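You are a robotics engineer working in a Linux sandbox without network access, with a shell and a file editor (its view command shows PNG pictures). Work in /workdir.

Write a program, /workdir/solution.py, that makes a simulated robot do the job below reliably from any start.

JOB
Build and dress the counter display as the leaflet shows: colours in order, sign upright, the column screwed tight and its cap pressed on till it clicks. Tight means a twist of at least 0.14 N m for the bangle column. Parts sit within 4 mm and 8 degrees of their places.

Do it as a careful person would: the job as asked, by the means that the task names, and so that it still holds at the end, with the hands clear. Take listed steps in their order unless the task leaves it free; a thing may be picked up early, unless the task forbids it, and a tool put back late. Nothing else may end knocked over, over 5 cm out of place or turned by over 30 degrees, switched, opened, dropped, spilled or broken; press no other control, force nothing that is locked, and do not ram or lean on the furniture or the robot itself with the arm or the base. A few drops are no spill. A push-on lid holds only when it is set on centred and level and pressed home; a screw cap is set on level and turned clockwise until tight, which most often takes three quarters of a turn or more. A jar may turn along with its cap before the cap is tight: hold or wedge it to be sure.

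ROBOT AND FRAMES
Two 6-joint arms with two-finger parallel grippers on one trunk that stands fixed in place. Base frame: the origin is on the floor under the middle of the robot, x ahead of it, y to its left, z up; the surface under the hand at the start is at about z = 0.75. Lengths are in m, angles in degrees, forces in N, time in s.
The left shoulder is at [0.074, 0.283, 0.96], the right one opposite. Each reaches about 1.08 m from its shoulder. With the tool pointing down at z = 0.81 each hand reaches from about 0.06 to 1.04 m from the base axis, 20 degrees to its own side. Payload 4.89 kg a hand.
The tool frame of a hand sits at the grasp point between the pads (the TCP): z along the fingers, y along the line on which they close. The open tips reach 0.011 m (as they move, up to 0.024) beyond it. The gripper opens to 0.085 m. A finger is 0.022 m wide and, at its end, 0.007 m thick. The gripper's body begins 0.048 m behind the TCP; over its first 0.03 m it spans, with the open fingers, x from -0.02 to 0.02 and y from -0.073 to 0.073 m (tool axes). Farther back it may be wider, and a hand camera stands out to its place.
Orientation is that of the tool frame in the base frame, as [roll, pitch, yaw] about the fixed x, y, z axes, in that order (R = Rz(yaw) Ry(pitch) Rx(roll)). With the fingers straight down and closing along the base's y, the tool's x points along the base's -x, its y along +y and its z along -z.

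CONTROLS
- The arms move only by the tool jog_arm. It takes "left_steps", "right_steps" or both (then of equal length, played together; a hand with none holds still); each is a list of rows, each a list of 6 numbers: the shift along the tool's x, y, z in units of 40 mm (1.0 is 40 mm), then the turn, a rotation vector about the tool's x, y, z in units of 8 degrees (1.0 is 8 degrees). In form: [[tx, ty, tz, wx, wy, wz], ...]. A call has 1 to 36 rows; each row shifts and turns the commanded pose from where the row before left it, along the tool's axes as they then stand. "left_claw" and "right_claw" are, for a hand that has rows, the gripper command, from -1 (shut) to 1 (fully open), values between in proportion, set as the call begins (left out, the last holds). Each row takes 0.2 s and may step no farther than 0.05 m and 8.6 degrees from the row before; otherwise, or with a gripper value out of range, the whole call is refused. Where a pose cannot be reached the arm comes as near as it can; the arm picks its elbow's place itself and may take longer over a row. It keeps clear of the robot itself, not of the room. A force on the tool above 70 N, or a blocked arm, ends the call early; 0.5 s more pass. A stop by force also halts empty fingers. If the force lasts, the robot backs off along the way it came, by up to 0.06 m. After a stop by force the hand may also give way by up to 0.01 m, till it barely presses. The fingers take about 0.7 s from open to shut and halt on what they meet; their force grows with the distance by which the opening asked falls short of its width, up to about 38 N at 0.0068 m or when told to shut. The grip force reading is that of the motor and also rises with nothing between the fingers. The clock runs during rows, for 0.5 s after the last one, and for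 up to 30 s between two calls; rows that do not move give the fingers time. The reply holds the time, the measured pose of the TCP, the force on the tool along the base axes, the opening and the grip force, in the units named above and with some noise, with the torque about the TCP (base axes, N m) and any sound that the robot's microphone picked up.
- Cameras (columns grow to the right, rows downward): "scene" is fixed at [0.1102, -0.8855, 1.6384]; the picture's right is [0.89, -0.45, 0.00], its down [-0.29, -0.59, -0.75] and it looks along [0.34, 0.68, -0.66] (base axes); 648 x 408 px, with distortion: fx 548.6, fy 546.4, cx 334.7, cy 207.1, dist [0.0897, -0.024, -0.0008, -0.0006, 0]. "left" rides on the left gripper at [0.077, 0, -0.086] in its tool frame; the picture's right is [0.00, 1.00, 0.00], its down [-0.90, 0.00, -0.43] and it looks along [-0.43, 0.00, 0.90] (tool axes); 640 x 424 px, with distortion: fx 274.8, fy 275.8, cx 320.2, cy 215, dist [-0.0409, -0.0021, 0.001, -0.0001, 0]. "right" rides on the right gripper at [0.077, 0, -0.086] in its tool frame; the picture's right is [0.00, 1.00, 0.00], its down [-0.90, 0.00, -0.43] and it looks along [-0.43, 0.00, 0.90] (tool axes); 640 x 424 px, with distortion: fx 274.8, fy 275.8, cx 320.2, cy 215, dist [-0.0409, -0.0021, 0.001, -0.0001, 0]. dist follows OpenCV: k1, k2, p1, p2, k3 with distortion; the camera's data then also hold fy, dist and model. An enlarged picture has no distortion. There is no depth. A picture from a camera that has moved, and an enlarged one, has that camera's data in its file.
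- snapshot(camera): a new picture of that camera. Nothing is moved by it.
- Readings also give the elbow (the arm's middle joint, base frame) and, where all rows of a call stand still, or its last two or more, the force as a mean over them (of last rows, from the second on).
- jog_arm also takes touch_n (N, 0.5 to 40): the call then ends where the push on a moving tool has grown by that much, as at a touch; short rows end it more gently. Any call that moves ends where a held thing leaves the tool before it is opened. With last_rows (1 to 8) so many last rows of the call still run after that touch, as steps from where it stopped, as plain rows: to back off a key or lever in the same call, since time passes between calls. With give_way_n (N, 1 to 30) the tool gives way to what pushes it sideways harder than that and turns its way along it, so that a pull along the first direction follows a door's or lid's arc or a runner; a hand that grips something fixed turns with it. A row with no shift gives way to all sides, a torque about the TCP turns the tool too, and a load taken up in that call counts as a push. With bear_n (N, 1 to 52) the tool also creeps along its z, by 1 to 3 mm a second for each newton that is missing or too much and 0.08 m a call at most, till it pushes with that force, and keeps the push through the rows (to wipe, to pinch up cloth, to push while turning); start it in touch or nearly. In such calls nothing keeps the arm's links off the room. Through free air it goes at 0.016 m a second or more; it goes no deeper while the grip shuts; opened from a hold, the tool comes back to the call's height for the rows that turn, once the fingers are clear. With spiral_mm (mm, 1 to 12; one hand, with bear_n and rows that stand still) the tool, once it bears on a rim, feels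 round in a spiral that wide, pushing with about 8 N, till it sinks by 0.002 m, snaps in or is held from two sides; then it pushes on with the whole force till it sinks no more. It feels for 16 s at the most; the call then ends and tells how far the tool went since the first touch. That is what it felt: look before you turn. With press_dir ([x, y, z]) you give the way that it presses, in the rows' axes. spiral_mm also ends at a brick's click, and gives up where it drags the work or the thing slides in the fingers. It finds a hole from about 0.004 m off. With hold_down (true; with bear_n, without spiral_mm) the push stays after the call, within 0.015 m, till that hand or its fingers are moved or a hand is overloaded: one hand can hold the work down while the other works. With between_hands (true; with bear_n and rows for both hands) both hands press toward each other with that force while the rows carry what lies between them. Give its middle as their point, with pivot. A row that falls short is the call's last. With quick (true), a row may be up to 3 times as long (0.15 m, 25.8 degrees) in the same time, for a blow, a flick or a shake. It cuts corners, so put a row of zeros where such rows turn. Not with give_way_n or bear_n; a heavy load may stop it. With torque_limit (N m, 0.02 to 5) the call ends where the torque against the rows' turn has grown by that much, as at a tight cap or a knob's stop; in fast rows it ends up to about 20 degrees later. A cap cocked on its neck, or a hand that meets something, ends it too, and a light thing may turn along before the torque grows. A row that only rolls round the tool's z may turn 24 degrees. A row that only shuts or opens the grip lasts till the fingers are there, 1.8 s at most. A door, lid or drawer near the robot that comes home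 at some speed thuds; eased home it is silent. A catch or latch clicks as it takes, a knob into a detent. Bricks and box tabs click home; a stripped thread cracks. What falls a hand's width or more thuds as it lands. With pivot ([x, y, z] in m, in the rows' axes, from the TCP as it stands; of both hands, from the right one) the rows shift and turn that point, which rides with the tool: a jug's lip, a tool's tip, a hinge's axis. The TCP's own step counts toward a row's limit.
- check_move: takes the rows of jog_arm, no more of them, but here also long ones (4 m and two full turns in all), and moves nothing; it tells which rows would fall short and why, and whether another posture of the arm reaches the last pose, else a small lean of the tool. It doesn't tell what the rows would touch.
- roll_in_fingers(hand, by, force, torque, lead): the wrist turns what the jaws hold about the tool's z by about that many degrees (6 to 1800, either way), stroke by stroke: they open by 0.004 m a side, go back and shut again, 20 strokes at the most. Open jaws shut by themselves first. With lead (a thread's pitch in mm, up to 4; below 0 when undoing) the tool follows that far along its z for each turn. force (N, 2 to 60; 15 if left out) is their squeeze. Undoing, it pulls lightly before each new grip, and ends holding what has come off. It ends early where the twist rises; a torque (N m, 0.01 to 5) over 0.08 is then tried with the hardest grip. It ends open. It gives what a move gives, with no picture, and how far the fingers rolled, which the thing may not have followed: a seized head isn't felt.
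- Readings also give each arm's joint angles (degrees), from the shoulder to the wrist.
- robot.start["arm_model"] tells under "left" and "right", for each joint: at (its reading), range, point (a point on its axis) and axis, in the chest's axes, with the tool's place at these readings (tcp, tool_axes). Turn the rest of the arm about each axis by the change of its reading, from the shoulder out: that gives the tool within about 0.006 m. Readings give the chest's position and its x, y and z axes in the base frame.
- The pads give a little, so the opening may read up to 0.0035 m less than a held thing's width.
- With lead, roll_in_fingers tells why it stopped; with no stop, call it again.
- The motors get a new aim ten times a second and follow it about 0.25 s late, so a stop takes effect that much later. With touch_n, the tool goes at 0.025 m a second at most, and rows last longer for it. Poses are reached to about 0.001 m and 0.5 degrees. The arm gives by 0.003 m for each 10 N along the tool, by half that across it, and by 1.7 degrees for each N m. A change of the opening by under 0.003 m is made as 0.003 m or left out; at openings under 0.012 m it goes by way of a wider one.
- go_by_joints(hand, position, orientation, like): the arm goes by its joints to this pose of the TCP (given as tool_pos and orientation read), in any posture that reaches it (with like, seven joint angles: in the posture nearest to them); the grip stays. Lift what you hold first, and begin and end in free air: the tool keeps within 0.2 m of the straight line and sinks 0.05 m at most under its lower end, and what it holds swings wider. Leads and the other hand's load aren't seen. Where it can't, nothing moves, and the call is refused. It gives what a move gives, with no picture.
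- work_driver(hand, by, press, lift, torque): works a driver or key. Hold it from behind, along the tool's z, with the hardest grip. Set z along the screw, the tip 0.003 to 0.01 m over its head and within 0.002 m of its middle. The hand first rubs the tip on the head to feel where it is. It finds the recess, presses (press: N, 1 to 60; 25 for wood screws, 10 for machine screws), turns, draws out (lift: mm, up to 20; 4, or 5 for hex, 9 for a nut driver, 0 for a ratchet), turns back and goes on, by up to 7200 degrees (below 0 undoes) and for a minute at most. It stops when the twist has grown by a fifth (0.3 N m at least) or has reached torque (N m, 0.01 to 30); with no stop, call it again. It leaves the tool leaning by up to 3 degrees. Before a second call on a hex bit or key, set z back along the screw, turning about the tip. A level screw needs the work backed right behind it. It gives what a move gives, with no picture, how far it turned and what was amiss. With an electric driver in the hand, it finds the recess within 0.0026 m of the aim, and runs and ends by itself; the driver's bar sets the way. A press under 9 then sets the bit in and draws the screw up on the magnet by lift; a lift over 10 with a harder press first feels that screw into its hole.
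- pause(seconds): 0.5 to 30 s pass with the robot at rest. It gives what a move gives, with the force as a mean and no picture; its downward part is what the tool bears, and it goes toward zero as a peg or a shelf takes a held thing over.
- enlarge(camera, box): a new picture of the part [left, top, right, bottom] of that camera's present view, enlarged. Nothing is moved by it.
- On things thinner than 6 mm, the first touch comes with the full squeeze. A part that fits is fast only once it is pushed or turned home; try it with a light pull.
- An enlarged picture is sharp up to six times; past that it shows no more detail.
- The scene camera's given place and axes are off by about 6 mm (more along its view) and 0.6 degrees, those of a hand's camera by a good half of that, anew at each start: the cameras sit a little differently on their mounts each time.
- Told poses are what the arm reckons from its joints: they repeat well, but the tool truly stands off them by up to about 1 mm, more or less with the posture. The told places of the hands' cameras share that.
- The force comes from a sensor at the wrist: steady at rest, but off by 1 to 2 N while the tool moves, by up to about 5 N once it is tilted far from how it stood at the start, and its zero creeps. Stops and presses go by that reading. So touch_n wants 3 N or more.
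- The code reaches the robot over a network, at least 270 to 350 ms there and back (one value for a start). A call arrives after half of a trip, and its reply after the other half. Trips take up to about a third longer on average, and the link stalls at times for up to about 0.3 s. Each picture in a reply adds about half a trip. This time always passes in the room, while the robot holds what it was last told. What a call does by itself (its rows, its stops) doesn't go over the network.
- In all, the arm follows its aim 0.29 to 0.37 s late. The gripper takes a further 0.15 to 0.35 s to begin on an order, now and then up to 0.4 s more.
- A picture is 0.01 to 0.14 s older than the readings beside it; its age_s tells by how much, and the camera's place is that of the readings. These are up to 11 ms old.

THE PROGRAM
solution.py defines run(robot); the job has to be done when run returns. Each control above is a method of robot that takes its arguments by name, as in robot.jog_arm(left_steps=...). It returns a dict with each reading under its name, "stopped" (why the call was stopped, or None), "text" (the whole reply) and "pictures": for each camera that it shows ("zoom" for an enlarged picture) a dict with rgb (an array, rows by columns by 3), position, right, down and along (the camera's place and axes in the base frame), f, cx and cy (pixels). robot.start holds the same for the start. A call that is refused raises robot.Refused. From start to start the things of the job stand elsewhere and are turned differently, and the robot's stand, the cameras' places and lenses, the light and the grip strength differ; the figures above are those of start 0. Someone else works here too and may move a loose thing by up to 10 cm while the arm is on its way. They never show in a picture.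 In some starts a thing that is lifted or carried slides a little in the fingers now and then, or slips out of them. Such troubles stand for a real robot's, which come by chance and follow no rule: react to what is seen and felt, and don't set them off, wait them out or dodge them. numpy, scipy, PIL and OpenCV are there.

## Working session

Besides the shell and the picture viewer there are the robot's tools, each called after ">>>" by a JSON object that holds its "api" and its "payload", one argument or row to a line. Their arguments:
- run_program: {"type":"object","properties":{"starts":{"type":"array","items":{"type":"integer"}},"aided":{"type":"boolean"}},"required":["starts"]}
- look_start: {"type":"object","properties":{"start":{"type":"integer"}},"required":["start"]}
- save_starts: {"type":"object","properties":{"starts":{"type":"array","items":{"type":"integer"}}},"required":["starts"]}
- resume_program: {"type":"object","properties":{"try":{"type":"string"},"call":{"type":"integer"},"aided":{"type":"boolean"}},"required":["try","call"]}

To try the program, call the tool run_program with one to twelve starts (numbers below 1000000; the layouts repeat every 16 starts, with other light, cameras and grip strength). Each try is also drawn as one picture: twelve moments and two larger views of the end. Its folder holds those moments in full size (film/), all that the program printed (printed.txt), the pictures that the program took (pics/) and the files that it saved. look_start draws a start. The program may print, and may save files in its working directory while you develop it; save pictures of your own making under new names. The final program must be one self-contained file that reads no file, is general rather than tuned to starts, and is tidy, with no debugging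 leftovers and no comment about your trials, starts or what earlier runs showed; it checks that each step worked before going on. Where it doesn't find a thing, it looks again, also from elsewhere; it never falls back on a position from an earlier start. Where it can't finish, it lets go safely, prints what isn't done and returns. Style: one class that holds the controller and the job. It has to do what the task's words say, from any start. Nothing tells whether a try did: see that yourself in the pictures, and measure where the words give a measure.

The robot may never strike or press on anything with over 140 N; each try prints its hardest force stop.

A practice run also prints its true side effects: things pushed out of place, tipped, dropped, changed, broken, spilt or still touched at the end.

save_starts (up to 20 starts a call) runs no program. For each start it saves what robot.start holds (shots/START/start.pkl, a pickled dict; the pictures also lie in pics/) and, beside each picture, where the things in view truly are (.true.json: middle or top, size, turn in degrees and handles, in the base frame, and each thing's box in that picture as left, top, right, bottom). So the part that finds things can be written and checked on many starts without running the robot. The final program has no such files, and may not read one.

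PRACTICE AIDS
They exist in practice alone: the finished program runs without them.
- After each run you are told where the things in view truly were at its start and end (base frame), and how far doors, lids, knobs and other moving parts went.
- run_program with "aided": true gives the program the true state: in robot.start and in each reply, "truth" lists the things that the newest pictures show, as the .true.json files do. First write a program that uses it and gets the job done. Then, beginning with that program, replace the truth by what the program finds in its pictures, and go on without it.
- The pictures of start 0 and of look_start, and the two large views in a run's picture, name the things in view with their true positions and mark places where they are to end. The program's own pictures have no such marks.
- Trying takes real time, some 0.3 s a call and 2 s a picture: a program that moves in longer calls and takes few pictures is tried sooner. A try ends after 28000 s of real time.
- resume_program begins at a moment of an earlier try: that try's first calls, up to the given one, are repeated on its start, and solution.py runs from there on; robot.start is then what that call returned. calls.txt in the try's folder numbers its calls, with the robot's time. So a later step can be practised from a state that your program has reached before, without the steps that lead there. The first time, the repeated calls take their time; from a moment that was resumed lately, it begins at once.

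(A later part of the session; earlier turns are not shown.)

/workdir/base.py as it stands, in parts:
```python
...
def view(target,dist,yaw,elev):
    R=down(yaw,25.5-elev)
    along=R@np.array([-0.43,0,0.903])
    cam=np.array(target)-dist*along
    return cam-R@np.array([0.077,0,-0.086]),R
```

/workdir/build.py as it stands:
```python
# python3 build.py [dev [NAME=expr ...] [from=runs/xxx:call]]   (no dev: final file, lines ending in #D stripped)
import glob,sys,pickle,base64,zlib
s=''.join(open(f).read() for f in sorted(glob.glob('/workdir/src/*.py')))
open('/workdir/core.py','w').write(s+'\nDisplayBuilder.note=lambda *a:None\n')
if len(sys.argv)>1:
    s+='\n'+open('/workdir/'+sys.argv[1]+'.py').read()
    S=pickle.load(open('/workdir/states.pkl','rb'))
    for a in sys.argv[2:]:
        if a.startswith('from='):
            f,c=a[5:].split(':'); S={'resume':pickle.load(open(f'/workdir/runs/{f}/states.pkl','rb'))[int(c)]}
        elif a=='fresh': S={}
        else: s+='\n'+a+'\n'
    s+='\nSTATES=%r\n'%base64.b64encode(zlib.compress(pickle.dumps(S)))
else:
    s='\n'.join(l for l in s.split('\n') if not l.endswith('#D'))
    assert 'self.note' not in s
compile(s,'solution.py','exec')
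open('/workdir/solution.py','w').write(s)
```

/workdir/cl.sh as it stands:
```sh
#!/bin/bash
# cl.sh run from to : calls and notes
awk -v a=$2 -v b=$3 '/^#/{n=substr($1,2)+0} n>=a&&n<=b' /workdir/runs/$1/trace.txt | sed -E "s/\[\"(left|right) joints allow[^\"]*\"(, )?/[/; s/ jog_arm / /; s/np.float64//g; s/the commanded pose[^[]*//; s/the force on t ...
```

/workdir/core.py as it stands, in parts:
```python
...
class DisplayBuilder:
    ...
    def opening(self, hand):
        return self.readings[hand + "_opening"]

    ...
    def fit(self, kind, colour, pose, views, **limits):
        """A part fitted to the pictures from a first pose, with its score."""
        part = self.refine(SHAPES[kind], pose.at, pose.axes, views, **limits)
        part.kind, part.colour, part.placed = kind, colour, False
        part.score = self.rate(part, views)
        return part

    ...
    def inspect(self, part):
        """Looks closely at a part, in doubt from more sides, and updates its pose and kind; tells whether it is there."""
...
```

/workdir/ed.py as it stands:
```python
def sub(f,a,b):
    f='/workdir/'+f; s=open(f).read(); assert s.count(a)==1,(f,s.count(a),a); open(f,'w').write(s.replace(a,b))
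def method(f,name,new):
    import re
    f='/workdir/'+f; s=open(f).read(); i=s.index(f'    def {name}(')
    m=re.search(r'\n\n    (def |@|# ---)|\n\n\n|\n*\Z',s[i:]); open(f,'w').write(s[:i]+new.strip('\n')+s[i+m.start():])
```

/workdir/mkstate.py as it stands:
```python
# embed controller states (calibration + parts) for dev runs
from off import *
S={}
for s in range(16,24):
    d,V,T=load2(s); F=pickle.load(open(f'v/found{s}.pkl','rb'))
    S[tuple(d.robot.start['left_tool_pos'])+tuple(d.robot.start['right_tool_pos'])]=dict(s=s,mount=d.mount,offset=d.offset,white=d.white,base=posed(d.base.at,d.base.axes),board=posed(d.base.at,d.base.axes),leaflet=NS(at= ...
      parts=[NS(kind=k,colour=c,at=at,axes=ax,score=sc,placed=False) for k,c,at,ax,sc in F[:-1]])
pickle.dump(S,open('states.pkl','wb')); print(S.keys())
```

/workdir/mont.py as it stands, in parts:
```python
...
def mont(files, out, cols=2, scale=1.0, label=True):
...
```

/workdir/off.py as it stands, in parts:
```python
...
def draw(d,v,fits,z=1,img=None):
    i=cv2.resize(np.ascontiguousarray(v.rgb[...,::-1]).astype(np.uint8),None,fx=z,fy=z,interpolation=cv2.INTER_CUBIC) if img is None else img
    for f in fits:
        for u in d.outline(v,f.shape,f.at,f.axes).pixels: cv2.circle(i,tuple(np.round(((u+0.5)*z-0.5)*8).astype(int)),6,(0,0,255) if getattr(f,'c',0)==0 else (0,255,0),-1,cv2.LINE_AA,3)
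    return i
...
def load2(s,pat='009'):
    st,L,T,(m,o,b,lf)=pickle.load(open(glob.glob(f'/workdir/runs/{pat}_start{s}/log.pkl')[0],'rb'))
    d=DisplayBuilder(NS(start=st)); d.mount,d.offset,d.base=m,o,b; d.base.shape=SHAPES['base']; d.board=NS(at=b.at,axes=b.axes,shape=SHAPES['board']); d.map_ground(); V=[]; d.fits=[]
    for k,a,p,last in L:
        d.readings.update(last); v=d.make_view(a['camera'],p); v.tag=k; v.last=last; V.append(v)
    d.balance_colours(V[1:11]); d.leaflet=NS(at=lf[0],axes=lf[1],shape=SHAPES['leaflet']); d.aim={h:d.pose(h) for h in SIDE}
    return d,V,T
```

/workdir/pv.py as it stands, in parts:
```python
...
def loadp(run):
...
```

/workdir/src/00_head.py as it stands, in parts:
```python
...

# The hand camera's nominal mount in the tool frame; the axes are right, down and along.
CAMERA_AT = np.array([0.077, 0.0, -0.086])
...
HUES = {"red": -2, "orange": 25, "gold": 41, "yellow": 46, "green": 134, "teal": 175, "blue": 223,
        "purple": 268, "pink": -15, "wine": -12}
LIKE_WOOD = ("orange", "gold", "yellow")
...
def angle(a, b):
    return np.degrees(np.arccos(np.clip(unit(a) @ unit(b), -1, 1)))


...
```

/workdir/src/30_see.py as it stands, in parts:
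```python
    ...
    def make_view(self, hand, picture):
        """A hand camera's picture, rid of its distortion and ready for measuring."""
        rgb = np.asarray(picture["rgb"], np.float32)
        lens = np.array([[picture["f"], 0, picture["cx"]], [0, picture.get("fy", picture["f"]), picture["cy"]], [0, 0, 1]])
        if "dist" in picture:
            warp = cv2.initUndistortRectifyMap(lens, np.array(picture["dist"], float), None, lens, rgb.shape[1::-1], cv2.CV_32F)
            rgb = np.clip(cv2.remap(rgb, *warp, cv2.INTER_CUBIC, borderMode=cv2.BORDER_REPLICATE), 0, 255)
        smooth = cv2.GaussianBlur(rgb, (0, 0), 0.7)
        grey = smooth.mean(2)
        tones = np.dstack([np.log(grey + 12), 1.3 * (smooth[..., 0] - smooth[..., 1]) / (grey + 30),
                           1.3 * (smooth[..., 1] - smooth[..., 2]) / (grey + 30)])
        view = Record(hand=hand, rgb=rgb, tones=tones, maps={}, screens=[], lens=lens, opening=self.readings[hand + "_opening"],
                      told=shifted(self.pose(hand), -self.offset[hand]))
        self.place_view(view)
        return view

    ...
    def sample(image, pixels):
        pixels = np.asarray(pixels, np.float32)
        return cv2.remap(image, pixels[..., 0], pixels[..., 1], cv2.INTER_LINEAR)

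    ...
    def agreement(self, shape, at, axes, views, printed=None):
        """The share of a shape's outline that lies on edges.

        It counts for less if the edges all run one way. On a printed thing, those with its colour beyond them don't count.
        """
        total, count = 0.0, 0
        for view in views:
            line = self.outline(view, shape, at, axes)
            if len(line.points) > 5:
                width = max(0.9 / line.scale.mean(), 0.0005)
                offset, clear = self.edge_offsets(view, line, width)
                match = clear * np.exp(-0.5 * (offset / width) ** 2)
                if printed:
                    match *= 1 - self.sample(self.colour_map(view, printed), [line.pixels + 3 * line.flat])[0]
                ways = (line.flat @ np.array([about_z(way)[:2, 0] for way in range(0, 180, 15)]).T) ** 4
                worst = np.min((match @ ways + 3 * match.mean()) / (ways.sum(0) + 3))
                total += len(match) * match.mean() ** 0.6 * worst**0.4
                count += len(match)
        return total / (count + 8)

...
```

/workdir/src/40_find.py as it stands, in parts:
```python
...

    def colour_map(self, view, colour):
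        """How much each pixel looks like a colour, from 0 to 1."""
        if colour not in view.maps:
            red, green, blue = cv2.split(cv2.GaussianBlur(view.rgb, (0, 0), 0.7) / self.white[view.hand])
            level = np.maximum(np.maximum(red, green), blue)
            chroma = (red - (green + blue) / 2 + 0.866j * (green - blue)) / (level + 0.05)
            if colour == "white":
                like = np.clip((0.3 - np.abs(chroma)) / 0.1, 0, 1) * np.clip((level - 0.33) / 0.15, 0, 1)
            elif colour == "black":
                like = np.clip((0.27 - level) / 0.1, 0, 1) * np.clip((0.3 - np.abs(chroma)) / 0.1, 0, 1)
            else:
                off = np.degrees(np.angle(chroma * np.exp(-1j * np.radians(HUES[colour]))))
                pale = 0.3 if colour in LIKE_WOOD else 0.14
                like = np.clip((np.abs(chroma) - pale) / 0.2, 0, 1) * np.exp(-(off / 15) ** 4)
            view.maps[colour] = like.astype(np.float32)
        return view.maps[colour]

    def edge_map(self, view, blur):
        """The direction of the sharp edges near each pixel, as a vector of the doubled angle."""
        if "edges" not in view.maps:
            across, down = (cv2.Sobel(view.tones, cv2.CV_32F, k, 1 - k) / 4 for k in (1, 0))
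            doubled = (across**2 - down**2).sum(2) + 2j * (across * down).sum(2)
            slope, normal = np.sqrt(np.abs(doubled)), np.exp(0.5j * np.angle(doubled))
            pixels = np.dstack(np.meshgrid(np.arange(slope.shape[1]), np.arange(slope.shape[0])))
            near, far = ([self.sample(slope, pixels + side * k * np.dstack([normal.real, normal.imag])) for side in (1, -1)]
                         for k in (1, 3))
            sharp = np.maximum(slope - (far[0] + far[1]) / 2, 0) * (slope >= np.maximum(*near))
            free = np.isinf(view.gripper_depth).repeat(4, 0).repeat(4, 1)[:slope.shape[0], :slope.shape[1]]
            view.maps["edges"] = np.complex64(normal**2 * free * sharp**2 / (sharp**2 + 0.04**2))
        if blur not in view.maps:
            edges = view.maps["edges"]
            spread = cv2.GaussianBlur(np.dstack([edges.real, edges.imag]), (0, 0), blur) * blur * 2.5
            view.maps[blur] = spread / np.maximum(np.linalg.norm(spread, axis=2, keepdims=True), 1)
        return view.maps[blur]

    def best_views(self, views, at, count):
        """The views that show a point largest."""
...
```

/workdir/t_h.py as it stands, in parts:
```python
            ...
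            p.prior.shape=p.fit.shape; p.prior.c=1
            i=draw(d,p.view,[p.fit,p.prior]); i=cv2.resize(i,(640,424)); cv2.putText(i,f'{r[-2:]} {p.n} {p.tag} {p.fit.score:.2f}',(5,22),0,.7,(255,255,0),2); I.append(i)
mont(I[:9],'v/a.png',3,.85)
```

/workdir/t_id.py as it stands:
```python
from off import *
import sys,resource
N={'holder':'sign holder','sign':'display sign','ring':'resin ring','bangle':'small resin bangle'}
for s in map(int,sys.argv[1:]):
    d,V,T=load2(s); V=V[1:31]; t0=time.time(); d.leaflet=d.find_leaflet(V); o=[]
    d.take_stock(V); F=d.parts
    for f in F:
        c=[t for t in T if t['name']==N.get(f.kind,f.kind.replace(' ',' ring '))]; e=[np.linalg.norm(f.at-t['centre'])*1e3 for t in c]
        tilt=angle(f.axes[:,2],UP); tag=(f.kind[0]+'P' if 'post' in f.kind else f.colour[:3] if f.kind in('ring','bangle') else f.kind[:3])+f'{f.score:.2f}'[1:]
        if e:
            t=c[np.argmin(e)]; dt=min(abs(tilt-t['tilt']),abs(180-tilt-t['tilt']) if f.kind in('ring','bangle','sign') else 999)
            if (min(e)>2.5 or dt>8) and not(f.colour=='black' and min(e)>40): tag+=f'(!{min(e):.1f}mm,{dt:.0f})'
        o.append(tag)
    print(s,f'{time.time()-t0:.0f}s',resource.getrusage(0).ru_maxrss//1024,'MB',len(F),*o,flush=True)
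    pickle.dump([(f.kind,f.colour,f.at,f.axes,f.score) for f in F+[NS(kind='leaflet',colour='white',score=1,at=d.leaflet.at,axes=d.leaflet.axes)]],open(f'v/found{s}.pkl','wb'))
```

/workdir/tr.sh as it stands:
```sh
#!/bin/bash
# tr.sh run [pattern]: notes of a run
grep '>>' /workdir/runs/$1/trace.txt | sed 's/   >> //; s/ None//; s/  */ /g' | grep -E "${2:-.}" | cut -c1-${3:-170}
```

```bash
cd /workdir && export OMP_NUM_THREADS=1 OPENBLAS_NUM_THREADS=1; python3 - <<'EOF'
from ed import *
sub('src/30_see.py','view = Record(hand=hand, rgb=rgb, tones=tones, maps={}, screens=[], lens=lens, opening=self.readings[hand + "_opening"],\n                      told=','view = Record(hand=hand, rgb=np.uint8(rgb + 0.5), tones=tones, lens=lens, colour=None, edges={}, screens=[],\n                      opening=self.opening(hand), told=')
sub('src/30_see.py','tones = np.dstack([np.log(grey + 12), 1.3 * (smooth[..., 0] - smooth[..., 1]) / (grey + 30),\n                           1.3 * (smooth[..., 1] - smooth[..., 2]) / (grey + 30)])',
 'tones = np.int16(np.dstack([np.log(grey + 12), -1.3 * np.diff(smooth) / (grey[..., None] + 30)]) / GRAIN)')
sub('src/30_see.py','''        pixels = np.asarray(pixels, np.float32)
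        return cv2.remap(image, pixels[..., 0], pixels[..., 1], cv2.INTER_LINEAR)''','''        """The values of an image at pixels; those of a map that is kept in whole grains come as floats."""
        pixels = np.asarray(pixels, np.float32)
        values = cv2.remap(image, pixels[..., 0], pixels[..., 1], cv2.INTER_LINEAR)
        return values * GRAIN if image.dtype == np.int16 else values''')
sub('src/00_head.py','''# The hand camera's nominal''','''# The maps that are drawn from a picture are kept as whole numbers of this step.
GRAIN = np.float32(0.0002)

# The hand camera's nominal''')
method('src/40_find.py','colour_map','''
    def colour_map(self, view, colour):
        """How much each pixel looks like a colour, from 0 to 1."""
        if view.colour != colour:
            red, green, blue = cv2.split(cv2.GaussianBlur(view.rgb / self.white[view.hand], (0, 0), 0.7))
            level = np.maximum(np.maximum(red, green), blue)
            chroma = (red - (green + blue) / 2 + 0.866j * (green - blue)) / (level + 0.05)
            if colour == "white":
                like = np.clip((0.3 - np.abs(chroma)) / 0.1, 0, 1) * np.clip((level - 0.33) / 0.15, 0, 1)
            elif colour == "black":
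                like = np.clip((0.27 - level) / 0.1, 0, 1) * np.clip((0.3 - np.abs(chroma)) / 0.1, 0, 1)
            else:
                off = np.degrees(np.angle(chroma * np.exp(-1j * np.radians(HUES[colour]))))
                pale = 0.3 if colour in LIKE_WOOD else 0.14
                like = np.clip((np.abs(chroma) - pale) / 0.2, 0, 1) * np.exp(-(off / 15) ** 4)
            view.colour, view.likeness = colour, np.int16(like / GRAIN)
        return view.likeness
''')
method('src/40_find.py','edge_map','''
    def edge_map(self, view, blur):
        """The direction of the sharp edges near each pixel, as a vector of the doubled angle."""
        if not view.edges:
            across, down = (cv2.Sobel(view.tones * GRAIN, cv2.CV_32F, k, 1 - k) / 4 for k in (1, 0))
            doubled = (across**2 - down**2).sum(2) + 2j * (across * down).sum(2)
            slope, normal = np.sqrt(np.abs(doubled)), np.exp(0.5j * np.angle(doubled))
            pixels = np.dstack(np.meshgrid(np.arange(slope.shape[1]), np.arange(slope.shape[0])))
            near, far = ([self.sample(slope, pixels + side * k * np.dstack([normal.real, normal.imag])) for side in (1, -1)]
                         for k in (1, 3))
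            sharp = np.maximum(slope - (far[0] + far[1]) / 2, 0) * (slope >= np.maximum(*near))
            free = np.isinf(view.gripper_depth).repeat(4, 0).repeat(4, 1)[:slope.shape[0], :slope.shape[1]]
            edges = normal**2 * free * sharp**2 / (sharp**2 + 0.04**2)
            view.edges[0] = np.int16(np.dstack([edges.real, edges.imag]) / GRAIN)
        if blur not in view.edges:
            spread = cv2.GaussianBlur(view.edges[0] * GRAIN, (0, 0), blur) * blur * 2.5
            view.edges[blur] = np.int16(spread / np.maximum(np.linalg.norm(spread, axis=2, keepdims=True), 1) / GRAIN)
        return view.edges[blur]
''')
EOF
python3 build.py dev_job fresh VERBOSE=False; grep -n "\.maps\|view.rgb" src/*.py | cut -c1-150; (python3 t_id.py 16 17 > v/id1.txt 2>&1 &  python3 t_id.py 20 21 > v/id2.txt 2>&1; wait); cat v/id1.txt v/id2.txt; python3 -c "
import resource
from off import *
print(resource.getrusage(0).ru_maxrss//1024); d,V,T=load2(16); print(resource.getrusage(0).ru_maxrss//1024,len(V))"
```

```text
src/30_see.py:42:        rows, columns = view.rgb.shape[:2]
src/30_see.py:68:        rows, columns = view.rgb.shape[:2]
src/30_see.py:99:        grey = cv2.GaussianBlur(view.rgb.mean(2), (0, 0), 0.6)
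src/30_see.py:197:        corner = np.array(view.rgb.shape[1::-1]) - 1
src/30_see.py:262:                colours += list(self.sample(cv2.blur(view.rgb, (5, 5)), [pixels])[0, self.shown(view, pixels, depth)])
src/40_find.py:34:            red, green, blue = cv2.split(cv2.GaussianBlur(view.rgb / self.white[view.hand], (0, 0), 0.7))
16 86s 409 MB 19 tea.70 yel.63 pin.59 bla.53 red.40 ora.68 gre.37 blu.55 pur.39 cap.61 sig.68 hol.48 hol.48 col.65 tP.69 sP.68 mP.60 sP.60 mP.55
17 80s 511 MB 19 tea.68 yel.65 pin.72 bla.60 red.65 ora.55 gre.49 blu.66 pur.66 cap.63 sig.69 hol.45 hol.45 col.74 tP.61 sP.60 sP.59 mP.56 mP.54
20 85s 420 MB 19 tea.59 yel.68 pin.73 bla.54 red.48 ora.58 gre.44 blu.63 pur.43 cap.57 sig.66 hol.41 hol.41 col.71 sP.58 mP.56 sP.51 mP.49 tP.49
21 80s 519 MB 19 tea.61 yel.78 pin.74 bla.59 red.45 ora.56 gre.42 blu.43 pur.63 cap.71 sig.65 hol.45 hol.44 col.70 tP.68 mP.60 sP.60 mP.56 sP.47
97
234 33
```

```bash
cd /workdir && export OMP_NUM_THREADS=1 OPENBLAS_NUM_THREADS=1; python3 mkstate.py >/dev/null; python3 build.py dev_job fresh VERBOSE=False; cat > ev.sh <<'EOF'
#!/bin/bash
# ev.sh NNN : events of all starts of a run
for d in /workdir/runs/$1_start*; do r=$(basename $d); [ -f $d/trace.txt ] || continue; echo "--- $r left-tool:$(grep -c 'left the tool' $d/trace.txt) $(grep -o 'heard: [a-z ]*' $d/trace.txt | sort | uniq -c | tr -s ' \n' ' ')"
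/workdir/tr.sh $r . 300 | awk '/====/{if(n>3||p>2||i>3)print h": seats "n" plans "p" inspects "i; h=$3" "$4" "$5" @"$NF;n=0;p=0;i=0;next} /^seat/{n++} /^plan/{p++} /^inspect/{i++} /^(lost|again|blocked|missed|stuck|no way|spiral|FAIL|cap 52)/{print h": "substr($0,1,60)} /^inspect.* s0\.[0-4]/{print h": "substr($0,1,110)} /^stock/&&$2!=19{print "stock",$2} END{if(n>3||p>2||i>7)print h": seats "n" plans "p" inspects "i}'; done
EOF
chmod +x ev.sh
```

```text
(no output)
```

>>> {"api": "run_program", "payload": {
  "starts": [24,25,27,28,29,30],
  "aided": true
}}

```text
start 24: the program ran to its end; ended at 1795 s after 708 calls; force stops 0; side effects: none; picture: runs/023_start24/film.png
truly, at the start (base frame, m): short ring post middle [0.599, 0.013, 0.788], turned 76.0 degrees; resin ring middle [0.426, 0.233, 0.767], turned 176.0 degrees; medium ring post middle [0.657, 0.215, 0.783], turned 89.0 degrees; tall ring post middle [0.38, 0.102, 0.802], turned -157.0 degrees; resin ring middle [0.443, 0.315, 0.767], turned 23.0 degrees; medium ring post middle [0.635, 0.157, 0.766], turned 106.0 degrees; short ring post middle [0.62, 0.113, 0.776], turned -8.0 degrees; sign holder middle [0.51, 0.27, 0.812], turned -90.0 degrees; sign holder middle [0.51, 0.21, 0.812], turned -90.0 degrees; display sign middle [0.345, -0.05, 0.794], turned -90.0 degrees; small resin bangle middle [0.442, -0.367, 0.769], turned 123.0 degrees; small resin bangle middle [0.49, -0.257, 0.769], turned -155.0 degrees; small resin bangle middle [0.328, -0.423, 0.768], turned -86.0 degrees; small resin bangle middle [0.287, -0.303, 0.766], turned -72.0 degrees; bangle column middle [0.585, -0.267, 0.785], turned 41.0 degrees; column cap middle [0.569, -0.386, 0.77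], turned 174.0 degrees
truly, at the end (base frame, m): short ring post middle [0.455, 0.076, 0.796], turned -63.0 degrees; resin ring middle [0.454, 0.076, 0.801], turned -136.0 degrees; medium ring post middle [0.455, -0.056, 0.803], turned 126.0 degrees; resin ring middle [0.455, 0.032, 0.815], turned 136.0 degrees; tall ring post middle [0.455, -0.012, 0.81], turned -120.0 degrees; resin ring middle [0.455, -0.012, 0.829], turned 28.0 degrees; medium ring post middle [0.456, 0.032, 0.803], turned 128.0 degrees; resin ring middle [0.455, -0.056, 0.815], turned -102.0 degrees; short ring post middle [0.455, -0.1, 0.796], turned -80.0 degrees; resin ring middle [0.454, -0.101, 0.801], turned -121.0 degrees; sign holder middle [0.54, -0.09, 0.818], turned -90.0 degrees; sign holder middle [0.541, 0.066, 0.818], turned -90.0 degrees; display sign middle [0.541, -0.011, 0.876], turned -90.0 degrees; small resin bangle middle [0.5, -0.156, 0.789], turned 124.0 degrees; small resin bangle middle [0.5, -0.157, 0.803], turned -176.0 degrees; small resin bangle middle [0.501, -0.156, 0.817], turned -81.0 degrees
DONE
calls 708 cpu 196 time 1794.5

start 25: the program ran to its end; ended at 531 s after 200 calls; force stops 0; side effects: none; picture: runs/023_start25/film.png
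truly, at the start (base frame, m): short ring post middle [0.704, 0.098, 0.788], turned -95.0 degrees; resin ring middle [0.387, -0.008, 0.762], turned 86.0 degrees; medium ring post middle [0.72, -0.015, 0.783], turned -18.0 degrees; resin ring middle [0.567, 0.179, 0.767], turned 57.0 degrees; tall ring post middle [0.457, 0.212, 0.802], turned 150.0 degrees; resin ring middle [0.389, 0.238, 0.763], turned 56.0 degrees; medium ring post middle [0.665, 0.194, 0.797], turned -90.0 degrees; resin ring middle [0.536, 0.246, 0.767], turned 178.0 degrees; short ring post middle [0.712, 0.172, 0.788], turned -114.0 degrees; resin ring middle [0.721, 0.307, 0.763], turned -103.0 degrees; sign holder middle [0.61, 0.27, 0.812], turned -90.0 degrees; sign holder middle [0.61, 0.21, 0.812], turned -90.0 degrees; display sign middle [0.445, -0.05, 0.794], turned -90.0 degrees; small resin bangle middle [0.632, -0.385, 0.769], turned 141.0 degrees; small resin bangle middle [0.388, -0.157, 0.767], turned -170.0 degrees; small resin bangle middle [0.468, -0.319, 0.769], turned 81.0 degrees
truly, at the end (base frame, m): short ring post middle [0.704, 0.098, 0.788], turned -95.0 degrees; resin ring middle [0.387, -0.008, 0.762], turned 86.0 degrees; medium ring post middle [0.72, -0.015, 0.783], turned -18.0 degrees; resin ring middle [0.567, 0.179, 0.767], turned 57.0 degrees; tall ring post middle [0.457, 0.212, 0.802], turned 150.0 degrees; resin ring middle [0.389, 0.238, 0.763], turned 56.0 degrees; medium ring post middle [0.665, 0.194, 0.797], turned -90.0 degrees; resin ring middle [0.536, 0.246, 0.767], turned 178.0 degrees; short ring post middle [0.712, 0.172, 0.788], turned -114.0 degrees; resin ring middle [0.721, 0.307, 0.763], turned -103.0 degrees; sign holder middle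 [0.64, -0.091, 0.818], turned -90.0 degrees; sign holder middle [0.64, 0.065, 0.818], turned -90.0 degrees; display sign middle [0.507, -0.041, 0.778], turned -90.0 degrees; small resin bangle middle [0.632, -0.385, 0.769], turned 141.0 degrees; small resin bangle middle [0.388, -0.157, 0.767], turned -170.0 degrees; small resin bangle middle [0.384, -0.335, 0.766], turned 33.0 degrees
^^^^^^^^
  File "solution.py", line 1520, in carry
    raise RuntimeError(f"the {step.colour} {step.kind} cannot be gripped where it lies")
RuntimeError: the wine sign cannot be gripped where it lies

calls 200 cpu 187 time 529.9

start 27: the program ran to its end; ended at 1709 s after 688 calls; force stops 0; side effects: none; picture: runs/023_start27/film.png
truly, at the start (base frame, m): short ring post middle [0.713, 0.295, 0.776], turned -123.0 degrees; resin ring middle [0.493, 0.403, 0.767], turned 31.0 degrees; medium ring post middle [0.703, 0.219, 0.761], turned -83.0 degrees; resin ring middle [0.324, 0.155, 0.755], turned 6.0 degrees; tall ring post middle [0.511, 0.236, 0.802], turned 34.0 degrees; resin ring middle [0.448, 0.4, 0.767], turned -95.0 degrees; medium ring post middle [0.655, 0.311, 0.795], turned 48.0 degrees; resin ring middle [0.331, 0.043, 0.755], turned 57.0 degrees; short ring post middle [0.652, 0.062, 0.788], turned -126.0 degrees; resin ring middle [0.387, 0.372, 0.767], turned 165.0 degrees; sign holder middle [0.56, 0.37, 0.812], turned -90.0 degrees; sign holder middle [0.56, 0.31, 0.812], turned -90.0 degrees; display sign middle [0.395, 0.05, 0.794], turned -90.0 degrees; small resin bangle middle [0.458, -0.304, 0.769], turned -140.0 degrees; small resin bangle middle [0.331, -0.187, 0.765], turned -164.0 degrees; small resin bangle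 middle [0.357, -0.332, 0.764], turned 2.0 degrees
truly, at the end (base frame, m): short ring post middle [0.505, 0.0, 0.796], turned -138.0 degrees; resin ring middle [0.505, 0.175, 0.801], turned 83.0 degrees; medium ring post middle [0.505, 0.044, 0.803], turned -118.0 degrees; resin ring middle [0.505, 0.132, 0.815], turned 47.0 degrees; tall ring post middle [0.505, 0.087, 0.81], turned 74.0 degrees; resin ring middle [0.505, 0.088, 0.829], turned -98.0 degrees; medium ring post middle [0.505, 0.132, 0.803], turned 89.0 degrees; resin ring middle [0.504, 0.045, 0.815], turned 99.0 degrees; short ring post middle [0.505, 0.176, 0.796], turned 44.0 degrees; resin ring middle [0.504, 0.0, 0.801], turned 118.0 degrees; sign holder middle [0.589, 0.009, 0.818], turned -90.0 degrees; sign holder middle [0.59, 0.165, 0.818], turned -90.0 degrees; display sign middle [0.59, 0.084, 0.876], turned -90.0 degrees; small resin bangle middle [0.55, -0.056, 0.789], turned -136.0 degrees; small resin bangle middle [0.55, -0.058, 0.803], turned -165.0 degrees; small resin bangle middle [0.549, -0.058, 0.817], turned -71.0 degrees
DONE
calls 688 cpu 171 time 1708.7

start 28: the program ran to its end; ended at 1757 s after 694 calls; force stops 0; side effects: none; picture: runs/023_start28/film.png
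truly, at the start (base frame, m): short ring post middle [0.715, 0.237, 0.79], turned -90.0 degrees; resin ring middle [0.492, 0.296, 0.767], turned 88.0 degrees; medium ring post middle [0.752, -0.146, 0.795], turned -60.0 degrees; resin ring middle [0.549, 0.318, 0.767], turned 101.0 degrees; tall ring post middle [0.537, 0.202, 0.802], turned 66.0 degrees; resin ring middle [0.617, 0.241, 0.767], turned -9.0 degrees; medium ring post middle [0.771, 0.231, 0.783], turned -132.0 degrees; resin ring middle [0.431, -0.048, 0.755], turned 95.0 degrees; short ring post middle [0.829, 0.18, 0.762], turned -87.0 degrees; resin ring middle [0.531, 0.134, 0.767], turned -72.0 degrees; sign holder middle [0.66, 0.27, 0.812], turned -90.0 degrees; sign holder middle [0.66, 0.21, 0.812], turned -90.0 degrees; display sign middle [0.495, -0.05, 0.794], turned -90.0 degrees; small resin bangle middle [0.601, -0.423, 0.768], turned -5.0 degrees; small resin bangle middle [0.452, -0.264, 0.769], turned 44.0 degrees; small resin bangle middle [0.521, -0.434, 0.765], turned 80.0 degrees
truly, at the end (base frame, m): short ring post middle [0.605, 0.075, 0.796], turned -91.0 degrees; resin ring middle [0.604, 0.075, 0.801], turned 45.0 degrees; medium ring post middle [0.605, 0.031, 0.803], turned -102.0 degrees; resin ring middle [0.604, 0.03, 0.815], turned 55.0 degrees; tall ring post middle [0.605, -0.013, 0.81], turned 29.0 degrees; resin ring middle [0.604, -0.013, 0.829], turned -11.0 degrees; medium ring post middle [0.605, -0.057, 0.803], turned -175.0 degrees; resin ring middle [0.605, -0.058, 0.815], turned 132.0 degrees; short ring post middle [0.605, -0.101, 0.796], turned -124.0 degrees; resin ring middle [0.606, -0.101, 0.801], turned -121.0 degrees; sign holder middle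 [0.69, -0.091, 0.818], turned -90.0 degrees; sign holder middle [0.69, 0.065, 0.818], turned -90.0 degrees; display sign middle [0.69, -0.013, 0.876], turned -90.0 degrees; small resin bangle middle [0.649, -0.158, 0.789], turned -68.0 degrees; small resin bangle middle [0.65, -0.157, 0.803], turned 52.0 degrees; small resin bangle middle [0.651, -0.157, 0.817], turned 169.0 degrees
DONE
calls 694 cpu 186 time 1757.0

start 29: the program ran to its end; ended at 432 s after 180 calls; force stops 0; side effects: none; picture: runs/023_start29/film.png
truly, at the start (base frame, m): short ring post middle [0.75, 0.202, 0.776], turned -19.0 degrees; resin ring middle [0.413, 0.077, 0.767], turned 85.0 degrees; medium ring post middle [0.701, 0.013, 0.795], turned 51.0 degrees; resin ring middle [0.397, -0.026, 0.767], turned -107.0 degrees; tall ring post middle [0.688, 0.339, 0.79], turned 132.0 degrees; resin ring middle [0.438, 0.31, 0.767], turned -48.0 degrees; medium ring post middle [0.764, 0.248, 0.761], turned 89.0 degrees; resin ring middle [0.484, 0.076, 0.767], turned 93.0 degrees; short ring post middle [0.705, 0.065, 0.788], turned 139.0 degrees; resin ring middle [0.38, 0.248, 0.755], turned 119.0 degrees; sign holder middle [0.61, 0.27, 0.812], turned -90.0 degrees; sign holder middle [0.61, 0.21, 0.812], turned -90.0 degrees; display sign middle [0.445, -0.05, 0.794], turned -90.0 degrees; small resin bangle middle [0.506, -0.429, 0.766], turned -60.0 degrees; small resin bangle middle [0.426, -0.273, 0.769], turned 10.0 degrees; small resin bangle middle [0.588, -0.279, 0.769], turned 143.0 degrees
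truly, at the end (base frame, m): short ring post middle [0.75, 0.202, 0.776], turned -19.0 degrees; resin ring middle [0.413, 0.077, 0.767], turned 85.0 degrees; medium ring post middle [0.701, 0.013, 0.795], turned 51.0 degrees; resin ring middle [0.397, -0.026, 0.767], turned -107.0 degrees; tall ring post middle [0.688, 0.339, 0.79], turned 132.0 degrees; resin ring middle [0.438, 0.31, 0.767], turned -48.0 degrees; medium ring post middle [0.764, 0.248, 0.761], turned 89.0 degrees; resin ring middle [0.484, 0.076, 0.767], turned 93.0 degrees; short ring post middle [0.705, 0.065, 0.788], turned 139.0 degrees; resin ring middle [0.38, 0.248, 0.755], turned 119.0 degrees; sign holder middle [0.64, -0.091, 0.818], turned -90.0 degrees; sign holder middle [0.64, 0.065, 0.818], turned -90.0 degrees; display sign middle [0.64, -0.012, 0.876], turned -90.0 degrees; small resin bangle middle [0.506, -0.429, 0.766], turned -60.0 degrees; small resin bangle middle [0.426, -0.273, 0.769], turned 10.0 degrees; small resin bangle middle [0.588, -0.279, 0.769], turned 143.0 degrees
and))
    ~~~~~~~~~^^^^^^^^^^^^^^^^^^
  File "solution.py", line 577, in park
    raise RuntimeError(f"the {hand} arm cannot get out of the way")
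RuntimeError: the right arm cannot get out of the way

calls 180 cpu 118 time 431.6

start 30: the program ran to its end; ended at 1931 s after 795 calls; force stops 0; side effects: none; picture: runs/023_start30/film.png
truly, at the start (base frame, m): short ring post middle [0.693, 0.201, 0.776], turned 19.0 degrees; resin ring middle [0.388, 0.299, 0.767], turned -78.0 degrees; medium ring post middle [0.654, 0.082, 0.795], turned -92.0 degrees; resin ring middle [0.346, 0.13, 0.767], turned 138.0 degrees; tall ring post middle [0.338, 0.198, 0.79], turned -24.0 degrees; resin ring middle [0.486, 0.21, 0.767], turned 3.0 degrees; medium ring post middle [0.703, 0.012, 0.771], turned -116.0 degrees; resin ring middle [0.44, 0.119, 0.767], turned -71.0 degrees; short ring post middle [0.56, 0.151, 0.79], turned -90.0 degrees; resin ring middle [0.363, 0.026, 0.767], turned -2.0 degrees; sign holder middle [0.56, 0.27, 0.812], turned -90.0 degrees; sign holder middle [0.56, 0.21, 0.812], turned -90.0 degrees; display sign middle [0.395, -0.05, 0.794], turned -90.0 degrees; small resin bangle middle [0.486, -0.437, 0.764], turned -59.0 degrees; small resin bangle middle [0.329, -0.24, 0.765], turned -131.0 degrees; small resin bangle middle [0.429, -0.342, 0.769], turned 8.0 degrees
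truly, at the end (base frame, m): short ring post middle [0.506, -0.099, 0.796], turned 14.0 degrees; resin ring middle [0.504, 0.077, 0.801], turned -127.0 degrees; medium ring post middle [0.505, 0.033, 0.803], turned -100.0 degrees; resin ring middle [0.506, 0.033, 0.815], turned 96.0 degrees; tall ring post middle [0.505, -0.011, 0.81], turned -66.0 degrees; resin ring middle [0.504, -0.011, 0.829], turned 9.0 degrees; medium ring post middle [0.505, -0.055, 0.803], turned 124.0 degrees; resin ring middle [0.505, -0.054, 0.815], turned -115.0 degrees; short ring post middle [0.505, 0.077, 0.796], turned -83.0 degrees; resin ring middle [0.506, -0.098, 0.801], turned -43.0 degrees; sign holder middle [0.591, -0.089, 0.818], turned -90.0 degrees; sign holder middle [0.591, 0.067, 0.818], turned -89.0 degrees; display sign middle [0.591, -0.01, 0.876], turned 90.0 degrees; small resin bangle middle [0.551, -0.156, 0.789], turned 29.0 degrees; small resin bangle middle [0.551, -0.155, 0.803], turned -139.0 degrees; small resin bangle middle [0.55, -0.155, 0.817], turned 4.0 degrees
DONE
calls 795 cpu 259 time 1931.2
```

```bash
cd /workdir; ./ev.sh 023; ./tr.sh 023_start25 . 150 | sed -n '/==== step 2/,$p' | cut -c1-170; grep -B2 -A3 'left the tool' runs/023_start25/trace.txt | cut -c1-250; ./cl.sh 023_start29 166 181 170
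```

```text
--- 023_start24 left-tool:0  1 heard: snap 
3 column white @144: seats 2 plans 2 inspects 4
6 bangle pink @299: inspect bangle pink s0.00 tilt20.2 moved[-0.77 -1.18 -0.3 ]
6 bangle pink @299: seats 2 plans 2 inspects 4
7 bangle black @350: inspect bangle black s0.47 tilt0.0 moved[-0.14 0.43 -0.33]
--- 023_start25 left-tool:1  1 heard: thud 
2 sign wine @114: again
2 sign wine @114: lost
2 sign wine @114: inspect sign wine s0.29 tilt88.7 moved[-2.04 -0.43 -3.77] err[-2.43 -0.99 4.55] t64
2 sign wine @114: inspect sign wine s0.43 tilt92.3 moved[-0.71 0.11 3.01] err[-2.6 -0.72 4.2 ] t64
2 sign wine @114: FAIL Traceback (most recent call last):
--- 023_start27 left-tool:0  1 heard: snap 
3 column white @143: seats 5 plans 2 inspects 4
6 bangle pink @307: inspect bangle pink s0.44 tilt21.1 moved[ 0.3 -0.29 -34.96] err[1.41 0.7 0.96] t0
6 bangle pink @307: seats 1 plans 1 inspects 4
19 review - @654: inspect sign wine s0.35 tilt0.0 moved[ 1.1 0.26 -0.08] err[-0.02 4.15 0.17] t0
--- 023_start28 left-tool:0  1 heard: snap 
3 column white @145: seats 2 plans 2 inspects 4
11 medium post @450: seats 13 plans 1 inspects 2
--- 023_start29 left-tool:0 
3 column white @147: FAIL m
--- 023_start30 left-tool:1  1 heard: snap 
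2 sign wine @115: again
2 sign wine @115: lost
3 column white @205: seats 2 plans 2 inspects 4
11 medium post @507: again
11 medium post @507: seats 15 plans 1 inspects 2
12 medium post @563: no way
12 medium post @563: no way
12 medium post @563: no way
12 medium post @563: seats 9 plans 5 inspects 6
==== step 2 sign wine call 114
fits [0.75, 0.84]
inspect sign wine s0.70 tilt0.0 moved[-0.31 -0.12 -0.32] err[ 0.46 -0.37 -0.02] t0
off [-195. -37.2 -81.7] 0.0
plan ('right', True, 0, 0.0, 0.5, 8, 12, 0.0)
last sign wine s0.79 tilt0.0 moved[ 0. -0.02 0. ] err[ 0.47 -0.39 0.3 ] t0
again
base [0.68 0.73 0.77] [ 0.84 -0.47 0. ] 0.09
lost
fits [0.33, 0.39, 0.39, 0.28, 0.22, 0.32, 0.23, 0.17, 0.35, 0.14, 0.14, 0.13, 0.12]
fits [0.21, 0.28, 0.28, 0.25, 0.18, 0.2, 0.16, 0.17, 0.2, 0.12, 0.14, 0.13, 0.12]
inspect sign wine s0.29 tilt88.7 moved[-2.04 -0.43 -3.77] err[-2.43 -0.99 4.55] t64
fits [0.43, 0.13, 0.42, 0.26, 0.21, 0.42, 0.16, 0.17, 0.18, 0.15, 0.13, 0.16, 0.12]
inspect sign wine s0.43 tilt92.3 moved[-0.71 0.11 3.01] err[-2.6 -0.72 4.2 ] t64
off [-136.1 -28.4 -93.8] 92.3
plan
FAIL Traceback (most recent call last):
#126 jog_arm right 3 {'right_claw': -1.0} p=[0.4451, -0.0519, 0.7981] F=[0.5, 0.3, 1.7] M=[0.11, -0.01, -0.05] w=0.003 g=18.0  []
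#127 jog_arm right 18 {'touch_n': 10} p=[0.4447, -0.0516, 0.8275] F=[0.2, 0.7, -0.1] M=[-0.08, 0.03, -0.03] w=0.003 g=18.3  []
#128 jog_arm right 13 {} p=[0.5796, -0.0266, 0.9091] F=[0.3, 0.2, 0.0] M=[-0.01, 0.03, -0.04] w=0.0 g=19.0 stopped in row 9 (right hand): the held thing left the tool; the commanded pose is now the measured one ['heard: thud']
   >> again
#129 jog_arm right 6 {} p=[0.5797, -0.0267, 0.9237] F=[0.6, 0.4, -0.2] M=[-0.03, 0.08, -0.03] w=0.0 g=18.7  []
#130 jog_arm right 3 {'right_claw': -0.51} p=[0.5797, -0.0267, 0.9236] F=[0.6, 0.5, -0.3] M=[-0.05, 0.08, -0.03] w=0.0207 g=0.1  []
#167 right 13 {c1.0} p=[0.4376,-0.1354,0.8663] F=[-0.5,0.4,-0.2] M=[-0.07,-0.09,0.0] w=0.0853 g=0.1
   >> fits [0.85,0.82,0.3]
   >> inspect column white s0.85 tilt90.1 moved[-0.3   0.33  0.07]
   >> off [-145.     7.4  -31.3] 90.1
   >> plan (right,False,45,0.8,2.4,12,12,0.0)
#169 right 7 {c0.48} p=[0.4259,-0.1203,0.8254] F=[-0.9,-0.1,0.1] M=[0.02,-0.13,0.09] w=0.0632 g=0.1
   >> last column white s0.78 tilt90.1 moved[ 0.32 -0.41  0.  ]
#171 right 7 {touch_n: 6} p=[0.4437,-0.1378,0.8014] F=[-1.3,0.5,0.1] M=[-0.07,-0.17,0.07] w=0.0632 g=0.0
#172 right 8 {touch_n: 6} p=[0.4492,-0.144,0.7927] F=[-1.2,0.2,0.0] M=[-0.04,-0.16,0.11] w=0.0632 g=0.1
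#173 right 3 {c-0.18} p=[0.4493,-0.144,0.7928] F=[-0.7,0.3,0.5] M=[-0.01,-0.11,0.07] w=0.0445 g=24.7
#174 right 18 {touch_n: 10} p=[0.4496,-0.1441,0.8221] F=[-0.6,0.3,-0.5] M=[-0.03,-0.07,0.02] w=0.0445 g=24.1
#175 right 24 p=[0.5223,0.1696,0.8164] F=[-1.0,1.9,1.5] M=[-0.2,-0.3,0.19] w=0.0445 g=24.4
   >> held column white s0.72 tilt0.2  [ 0.55 -0.    0.  ] 0.0 [1.04 0.77 0.6  0.77 0.63 0.6  0.77 0.52]
#177 right 5 p=[0.5234,0.1691,0.8077] F=[-0.7,1.9,0.7] M=[-0.22,-0.2,0.18] w=0.0445 g=24.3
#178 right 6 {touch_n: 5} p=[0.5234,0.1695,0.8048] F=[-0.7,2.5,2.1] M=[-0.27,-0.19,0.24] w=0.0445 g=25.0 row 5 : TOUCH;
   >> seat [ 0.4 -0.2  0.4]
#179 right 3 {c0.48} p=[0.5234,0.1695,0.8048] F=[-0.5,2.5,1.6] M=[-0.25,-0.19,0.23] w=0.0636 g=0.1
#180 right 8 p=[0.555,0.1689,0.8366] F=[-0.8,1.8,1.4] M=[-0.19,-0.19,0.18] w=0.0636 g=0.1
   >> FAIL m
    if pose and (part is or self.in_sight(part,self.camera(hand,pose).at)) and self.travel(hand,pose,0.085):
                                                                                      ~~~~~~~~~~~^^^^^^^^^^^^^^^^^^^
  File "solution.py",line 557,in travel
    self.take_turn(hand)
    ~~~~~~~~~~~~~~^^^^^^
  File "solution.py",line 571,in take_turn
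    self.park(other_hand(hand))
    ~~~~~~~~~^^^^^^^^^^^^^^^^^^
  File "solution.py",line 577,in park
    raise RuntimeError(f"the {hand} arm cannot get out of the way")
RuntimeError: the right arm cannot get out of the way
```

```bash
cd /workdir && export OMP_NUM_THREADS=1 OPENBLAS_NUM_THREADS=1; ./tr.sh 023_start27 . 150 | sed -n '/==== step 2 /,/==== step 3/p;/==== step 19/,+4p'; echo; ./tr.sh 023_start30 . 150 | sed -n '/==== step 2 /,/==== step 3/p' | grep -v fits; grep 'left the tool' runs/023_start30/trace.txt | cut -c1-100; for s in 28 30; do ./tr.sh 023_start$s . 170 | sed -n '/==== step 11 /,/==== step 12/p' | grep -v '^fits\|^off\|^base' | awk '/^seat/{printf "%s ",$0;next}{print}'; done; python3 - <<'EOF'
from pv import *
I=[]
for r,sel in (('023_start25',lambda p:p.fit.kind=='sign' and p.n>190),('023_start27',lambda p:p.fit.kind=='sign' and p.n>600)):
    d,P=loadp(r)
    for p in [p for p in P if sel(p)][:3]:
        i=draw(d,p.view,[p.fit]); i=cv2.resize(i,(640,424)); cv2.putText(i,f'{r[-2:]} {p.n} {p.tag} {p.fit.score:.2f}',(5,22),0,.7,(255,255,0),2); I.append(i)
mont(I,'v/a.png',3,.85)
EOF
```

```text
==== step 2 sign wine call 115
fits [0.87, 1.01]
inspect sign wine s0.84 tilt0.0 moved[ 0.03 0.24 -0.1 ] err[ 0.17 -0.22 0.2 ] t0
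off [-194.8 -36.8 -82. ] 0.0
plan ('left', True, 0, 0.0, 0.5, 7, 12, 0.0)
last sign wine s0.75 tilt0.0 moved[-0.03 0.38 0. ] err[0.14 0.15 0.3 ] t0
holes [0 1 2 3 4] [[0.41, 0.13], [0.31, 0.19], [0.34, 0.34], [0.28, 0.12], [0.18, 0.01]]
held sign wine s0.69 tilt0.1 err[-0.23 0.55 0.3 ] t0 [ 0.09 -0. -0. ] 0.0 [1.17]
seat [-0.1 -0. 0. ]
push [ 0.2 -0.1 0. ]
base [0.59 0.59 0.65] [-0.96 0.14 0. ] 0.06
fits [0.75, 0.9]
inspect sign wine s0.75 tilt0.0 moved[-0.24 -0.44 -0.1 ] err[0.13 0.31 0.2 ] t0
off [ 0.2 -0.4 -0.1] 0.0
==== step 3 column white call 143
==== step 19 review - call 654
fits [0.39, 0.45, 0.19, 0.38, 0.24, 0.14, 0.38, 0.18, 0.17, 0.24, 0.16]
fits [0.35, 0.42, 0.25, 0.34, 0.2, 0.19, 0.34, 0.2, 0.18, 0.16, 0.14]
inspect sign wine s0.35 tilt0.0 moved[ 1.1 0.26 -0.08] err[-0.02 4.15 0.17] t0
off [ 1.1 0.3 -0.1] 0.0

==== step 2 sign wine call 115
inspect sign wine s0.82 tilt0.0 moved[0.16 0.44 0.19] err[ 0.29 -0.02 0.49] t0
off [-194.8 -36.5 -82.2] 0.0
plan ('right', True, 0, 0.0, 0.5, 12, 12, 0.0)
last sign wine s0.76 tilt0.0 moved[-0.14 0.18 0. ] err[0.15 0.16 0.3 ] t0
again
base [0.73 0.76 0.77] [-0.16 0.39 0. ] 0.04
lost
inspect sign wine s0.83 tilt0.0 moved[-0.42 0.51 0.29] err[ 0.15 -0.3 0.59] t0
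off [-194.9 -36.8 -82.2] 0.0
plan ('right', True, 0, 0.0, 0.4, 12, 12, 0.0)
last sign wine s0.78 tilt0.0 moved[ 0.24 -0.1 0. ] err[ 0.39 -0.4 0.3 ] t0
holes [0 1 2 3 4] [[0.18, 0.25], [0.18, 0.15], [0.13, 0.13], [0.19, 0.19], [0.24, 0.27]]
held sign wine s0.65 tilt0.2 err[-0.37 -0.06 0. ] t0 [ 0. 0. -0.] 0.0 [0.96]
seat [ 0.6 0.8 -0.1]
push [ 0.9 0.8 -0.1]
base [0.77 0.8 0.8 ] [-0.35 -0.03 0. ] 0.03
inspect sign wine s0.85 tilt0.0 moved[-0.86 0.11 0.19] err[0.15 0.05 0.59] t0
off [0.2 1.1 0. ] 0.0
==== step 3 column white call 205
#129 jog_arm right 13 {} p=[0.4164, -0.0465, 0.909] F=[-0.2, 0.3, 0.0] M=[-0.04, -0.04, 0.0] w=0.0 g
==== step 11 medium post white call 450
inspect medium post white s0.77 tilt0.0 moved[0.01 0.1 1.14] err[0.27 0.62 1.14] t0
plan ('right', True, 0, 0.0, 0.2, 12, 9, 0.0)
last medium post white s0.66 tilt0.0 moved[ 0.51 -0.29 0. ] err[0.78 0.33 0. ] t0
holes [5] [[-3.61, -0.14]]
held medium post white s0.46 tilt0.1 err[ 1.03 0.07 -0.2 ] t1 [-0.43 0. -0. ] 0.0 [0.85 0.67 0.53 0.67 0.51 0.3 0.68 0.51]
seat [ 0.4 0.9 11.4] seat [ 1. 0.3 11.3] seat [ 0. 0.9 11.4] seat [-0.9 -0.8 11.3] seat [ 1. 0.7 11.3] seat [-1.4 0.5 11.3] seat [ 0.8 -1.1 11.3] seat [ 1.4 1.2 11.3] seat [-1.5 0.6 11.5] seat [-0.1 -1.4 11.4] seat [ 0. 1.4 11.5] seat [-1.3 -0.6 11.5] seat [ 2.2 -1.1 -0.4] push [ 2.3 -1. -0.4]
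inspect medium post white s0.65 tilt0.0 moved[-0.64 1.08 0.47] err[0.02 0.06 0.57] t0
==== step 12 medium post white call 498
==== step 11 medium post white call 507
inspect medium post white s0.86 tilt0.2 moved[ 0.34 -0.29 1.04] err[ 0.01 -0. 1.04] t0
plan ('left', True, 0, 0.0, 0.1, 10, 9, 0.0)
last medium post white s0.70 tilt0.0 moved[ 0.56 -0.03 0. ] err[ 0.57 -0.03 0. ] t0
holes [5] [[-3.34, 0.14]]
held medium post white s0.65 tilt0.3 err[ 0.72 0.09 -0.1 ] t0 [ 0.05 0. -0. ] 0.0 [0.96 0.67 0.51 0.67 0.52 0.37 0.67 0.55]
seat [ 0.9 -0.1 12.1] seat [ 0.4 -0.3 12.1] seat [-0.3 1.3 12. ] seat [-0.6 -0.7 12. ] seat [ 0.1 0.8 12.2] seat [-0.2 -0. 11.8] seat [ 0.3 -0.2 12. ] seat [ 1.9 0.4 10.2] seat [-2. 0.9 12.1] seat [ 0.3 -1.8 11.9] seat [-0. 1.3 11.8] seat [-1.5 -0.2 11.9] seat [ 1. -1.1 12. ] again
holes [5] [[-2.94, -0.22]]
held medium post white s0.60 tilt0.3 err[ 0.54 -0.33 -0.2 ] t0 [-0.1 0. -0. ] 0.0 [0.67 0.48 0.37 0.47 0.34 0.34 0.55 0.47]
seat [ 0.2 0.3 11.7] seat [ 1.7 0.4 -0.1] push [ 1.8 0.4 -0.1]
inspect medium post white s0.60 tilt0.0 moved[-0.23 0.56 0.22] err[0.12 0.22 0.11] t0
==== step 12 medium post white call 563
```

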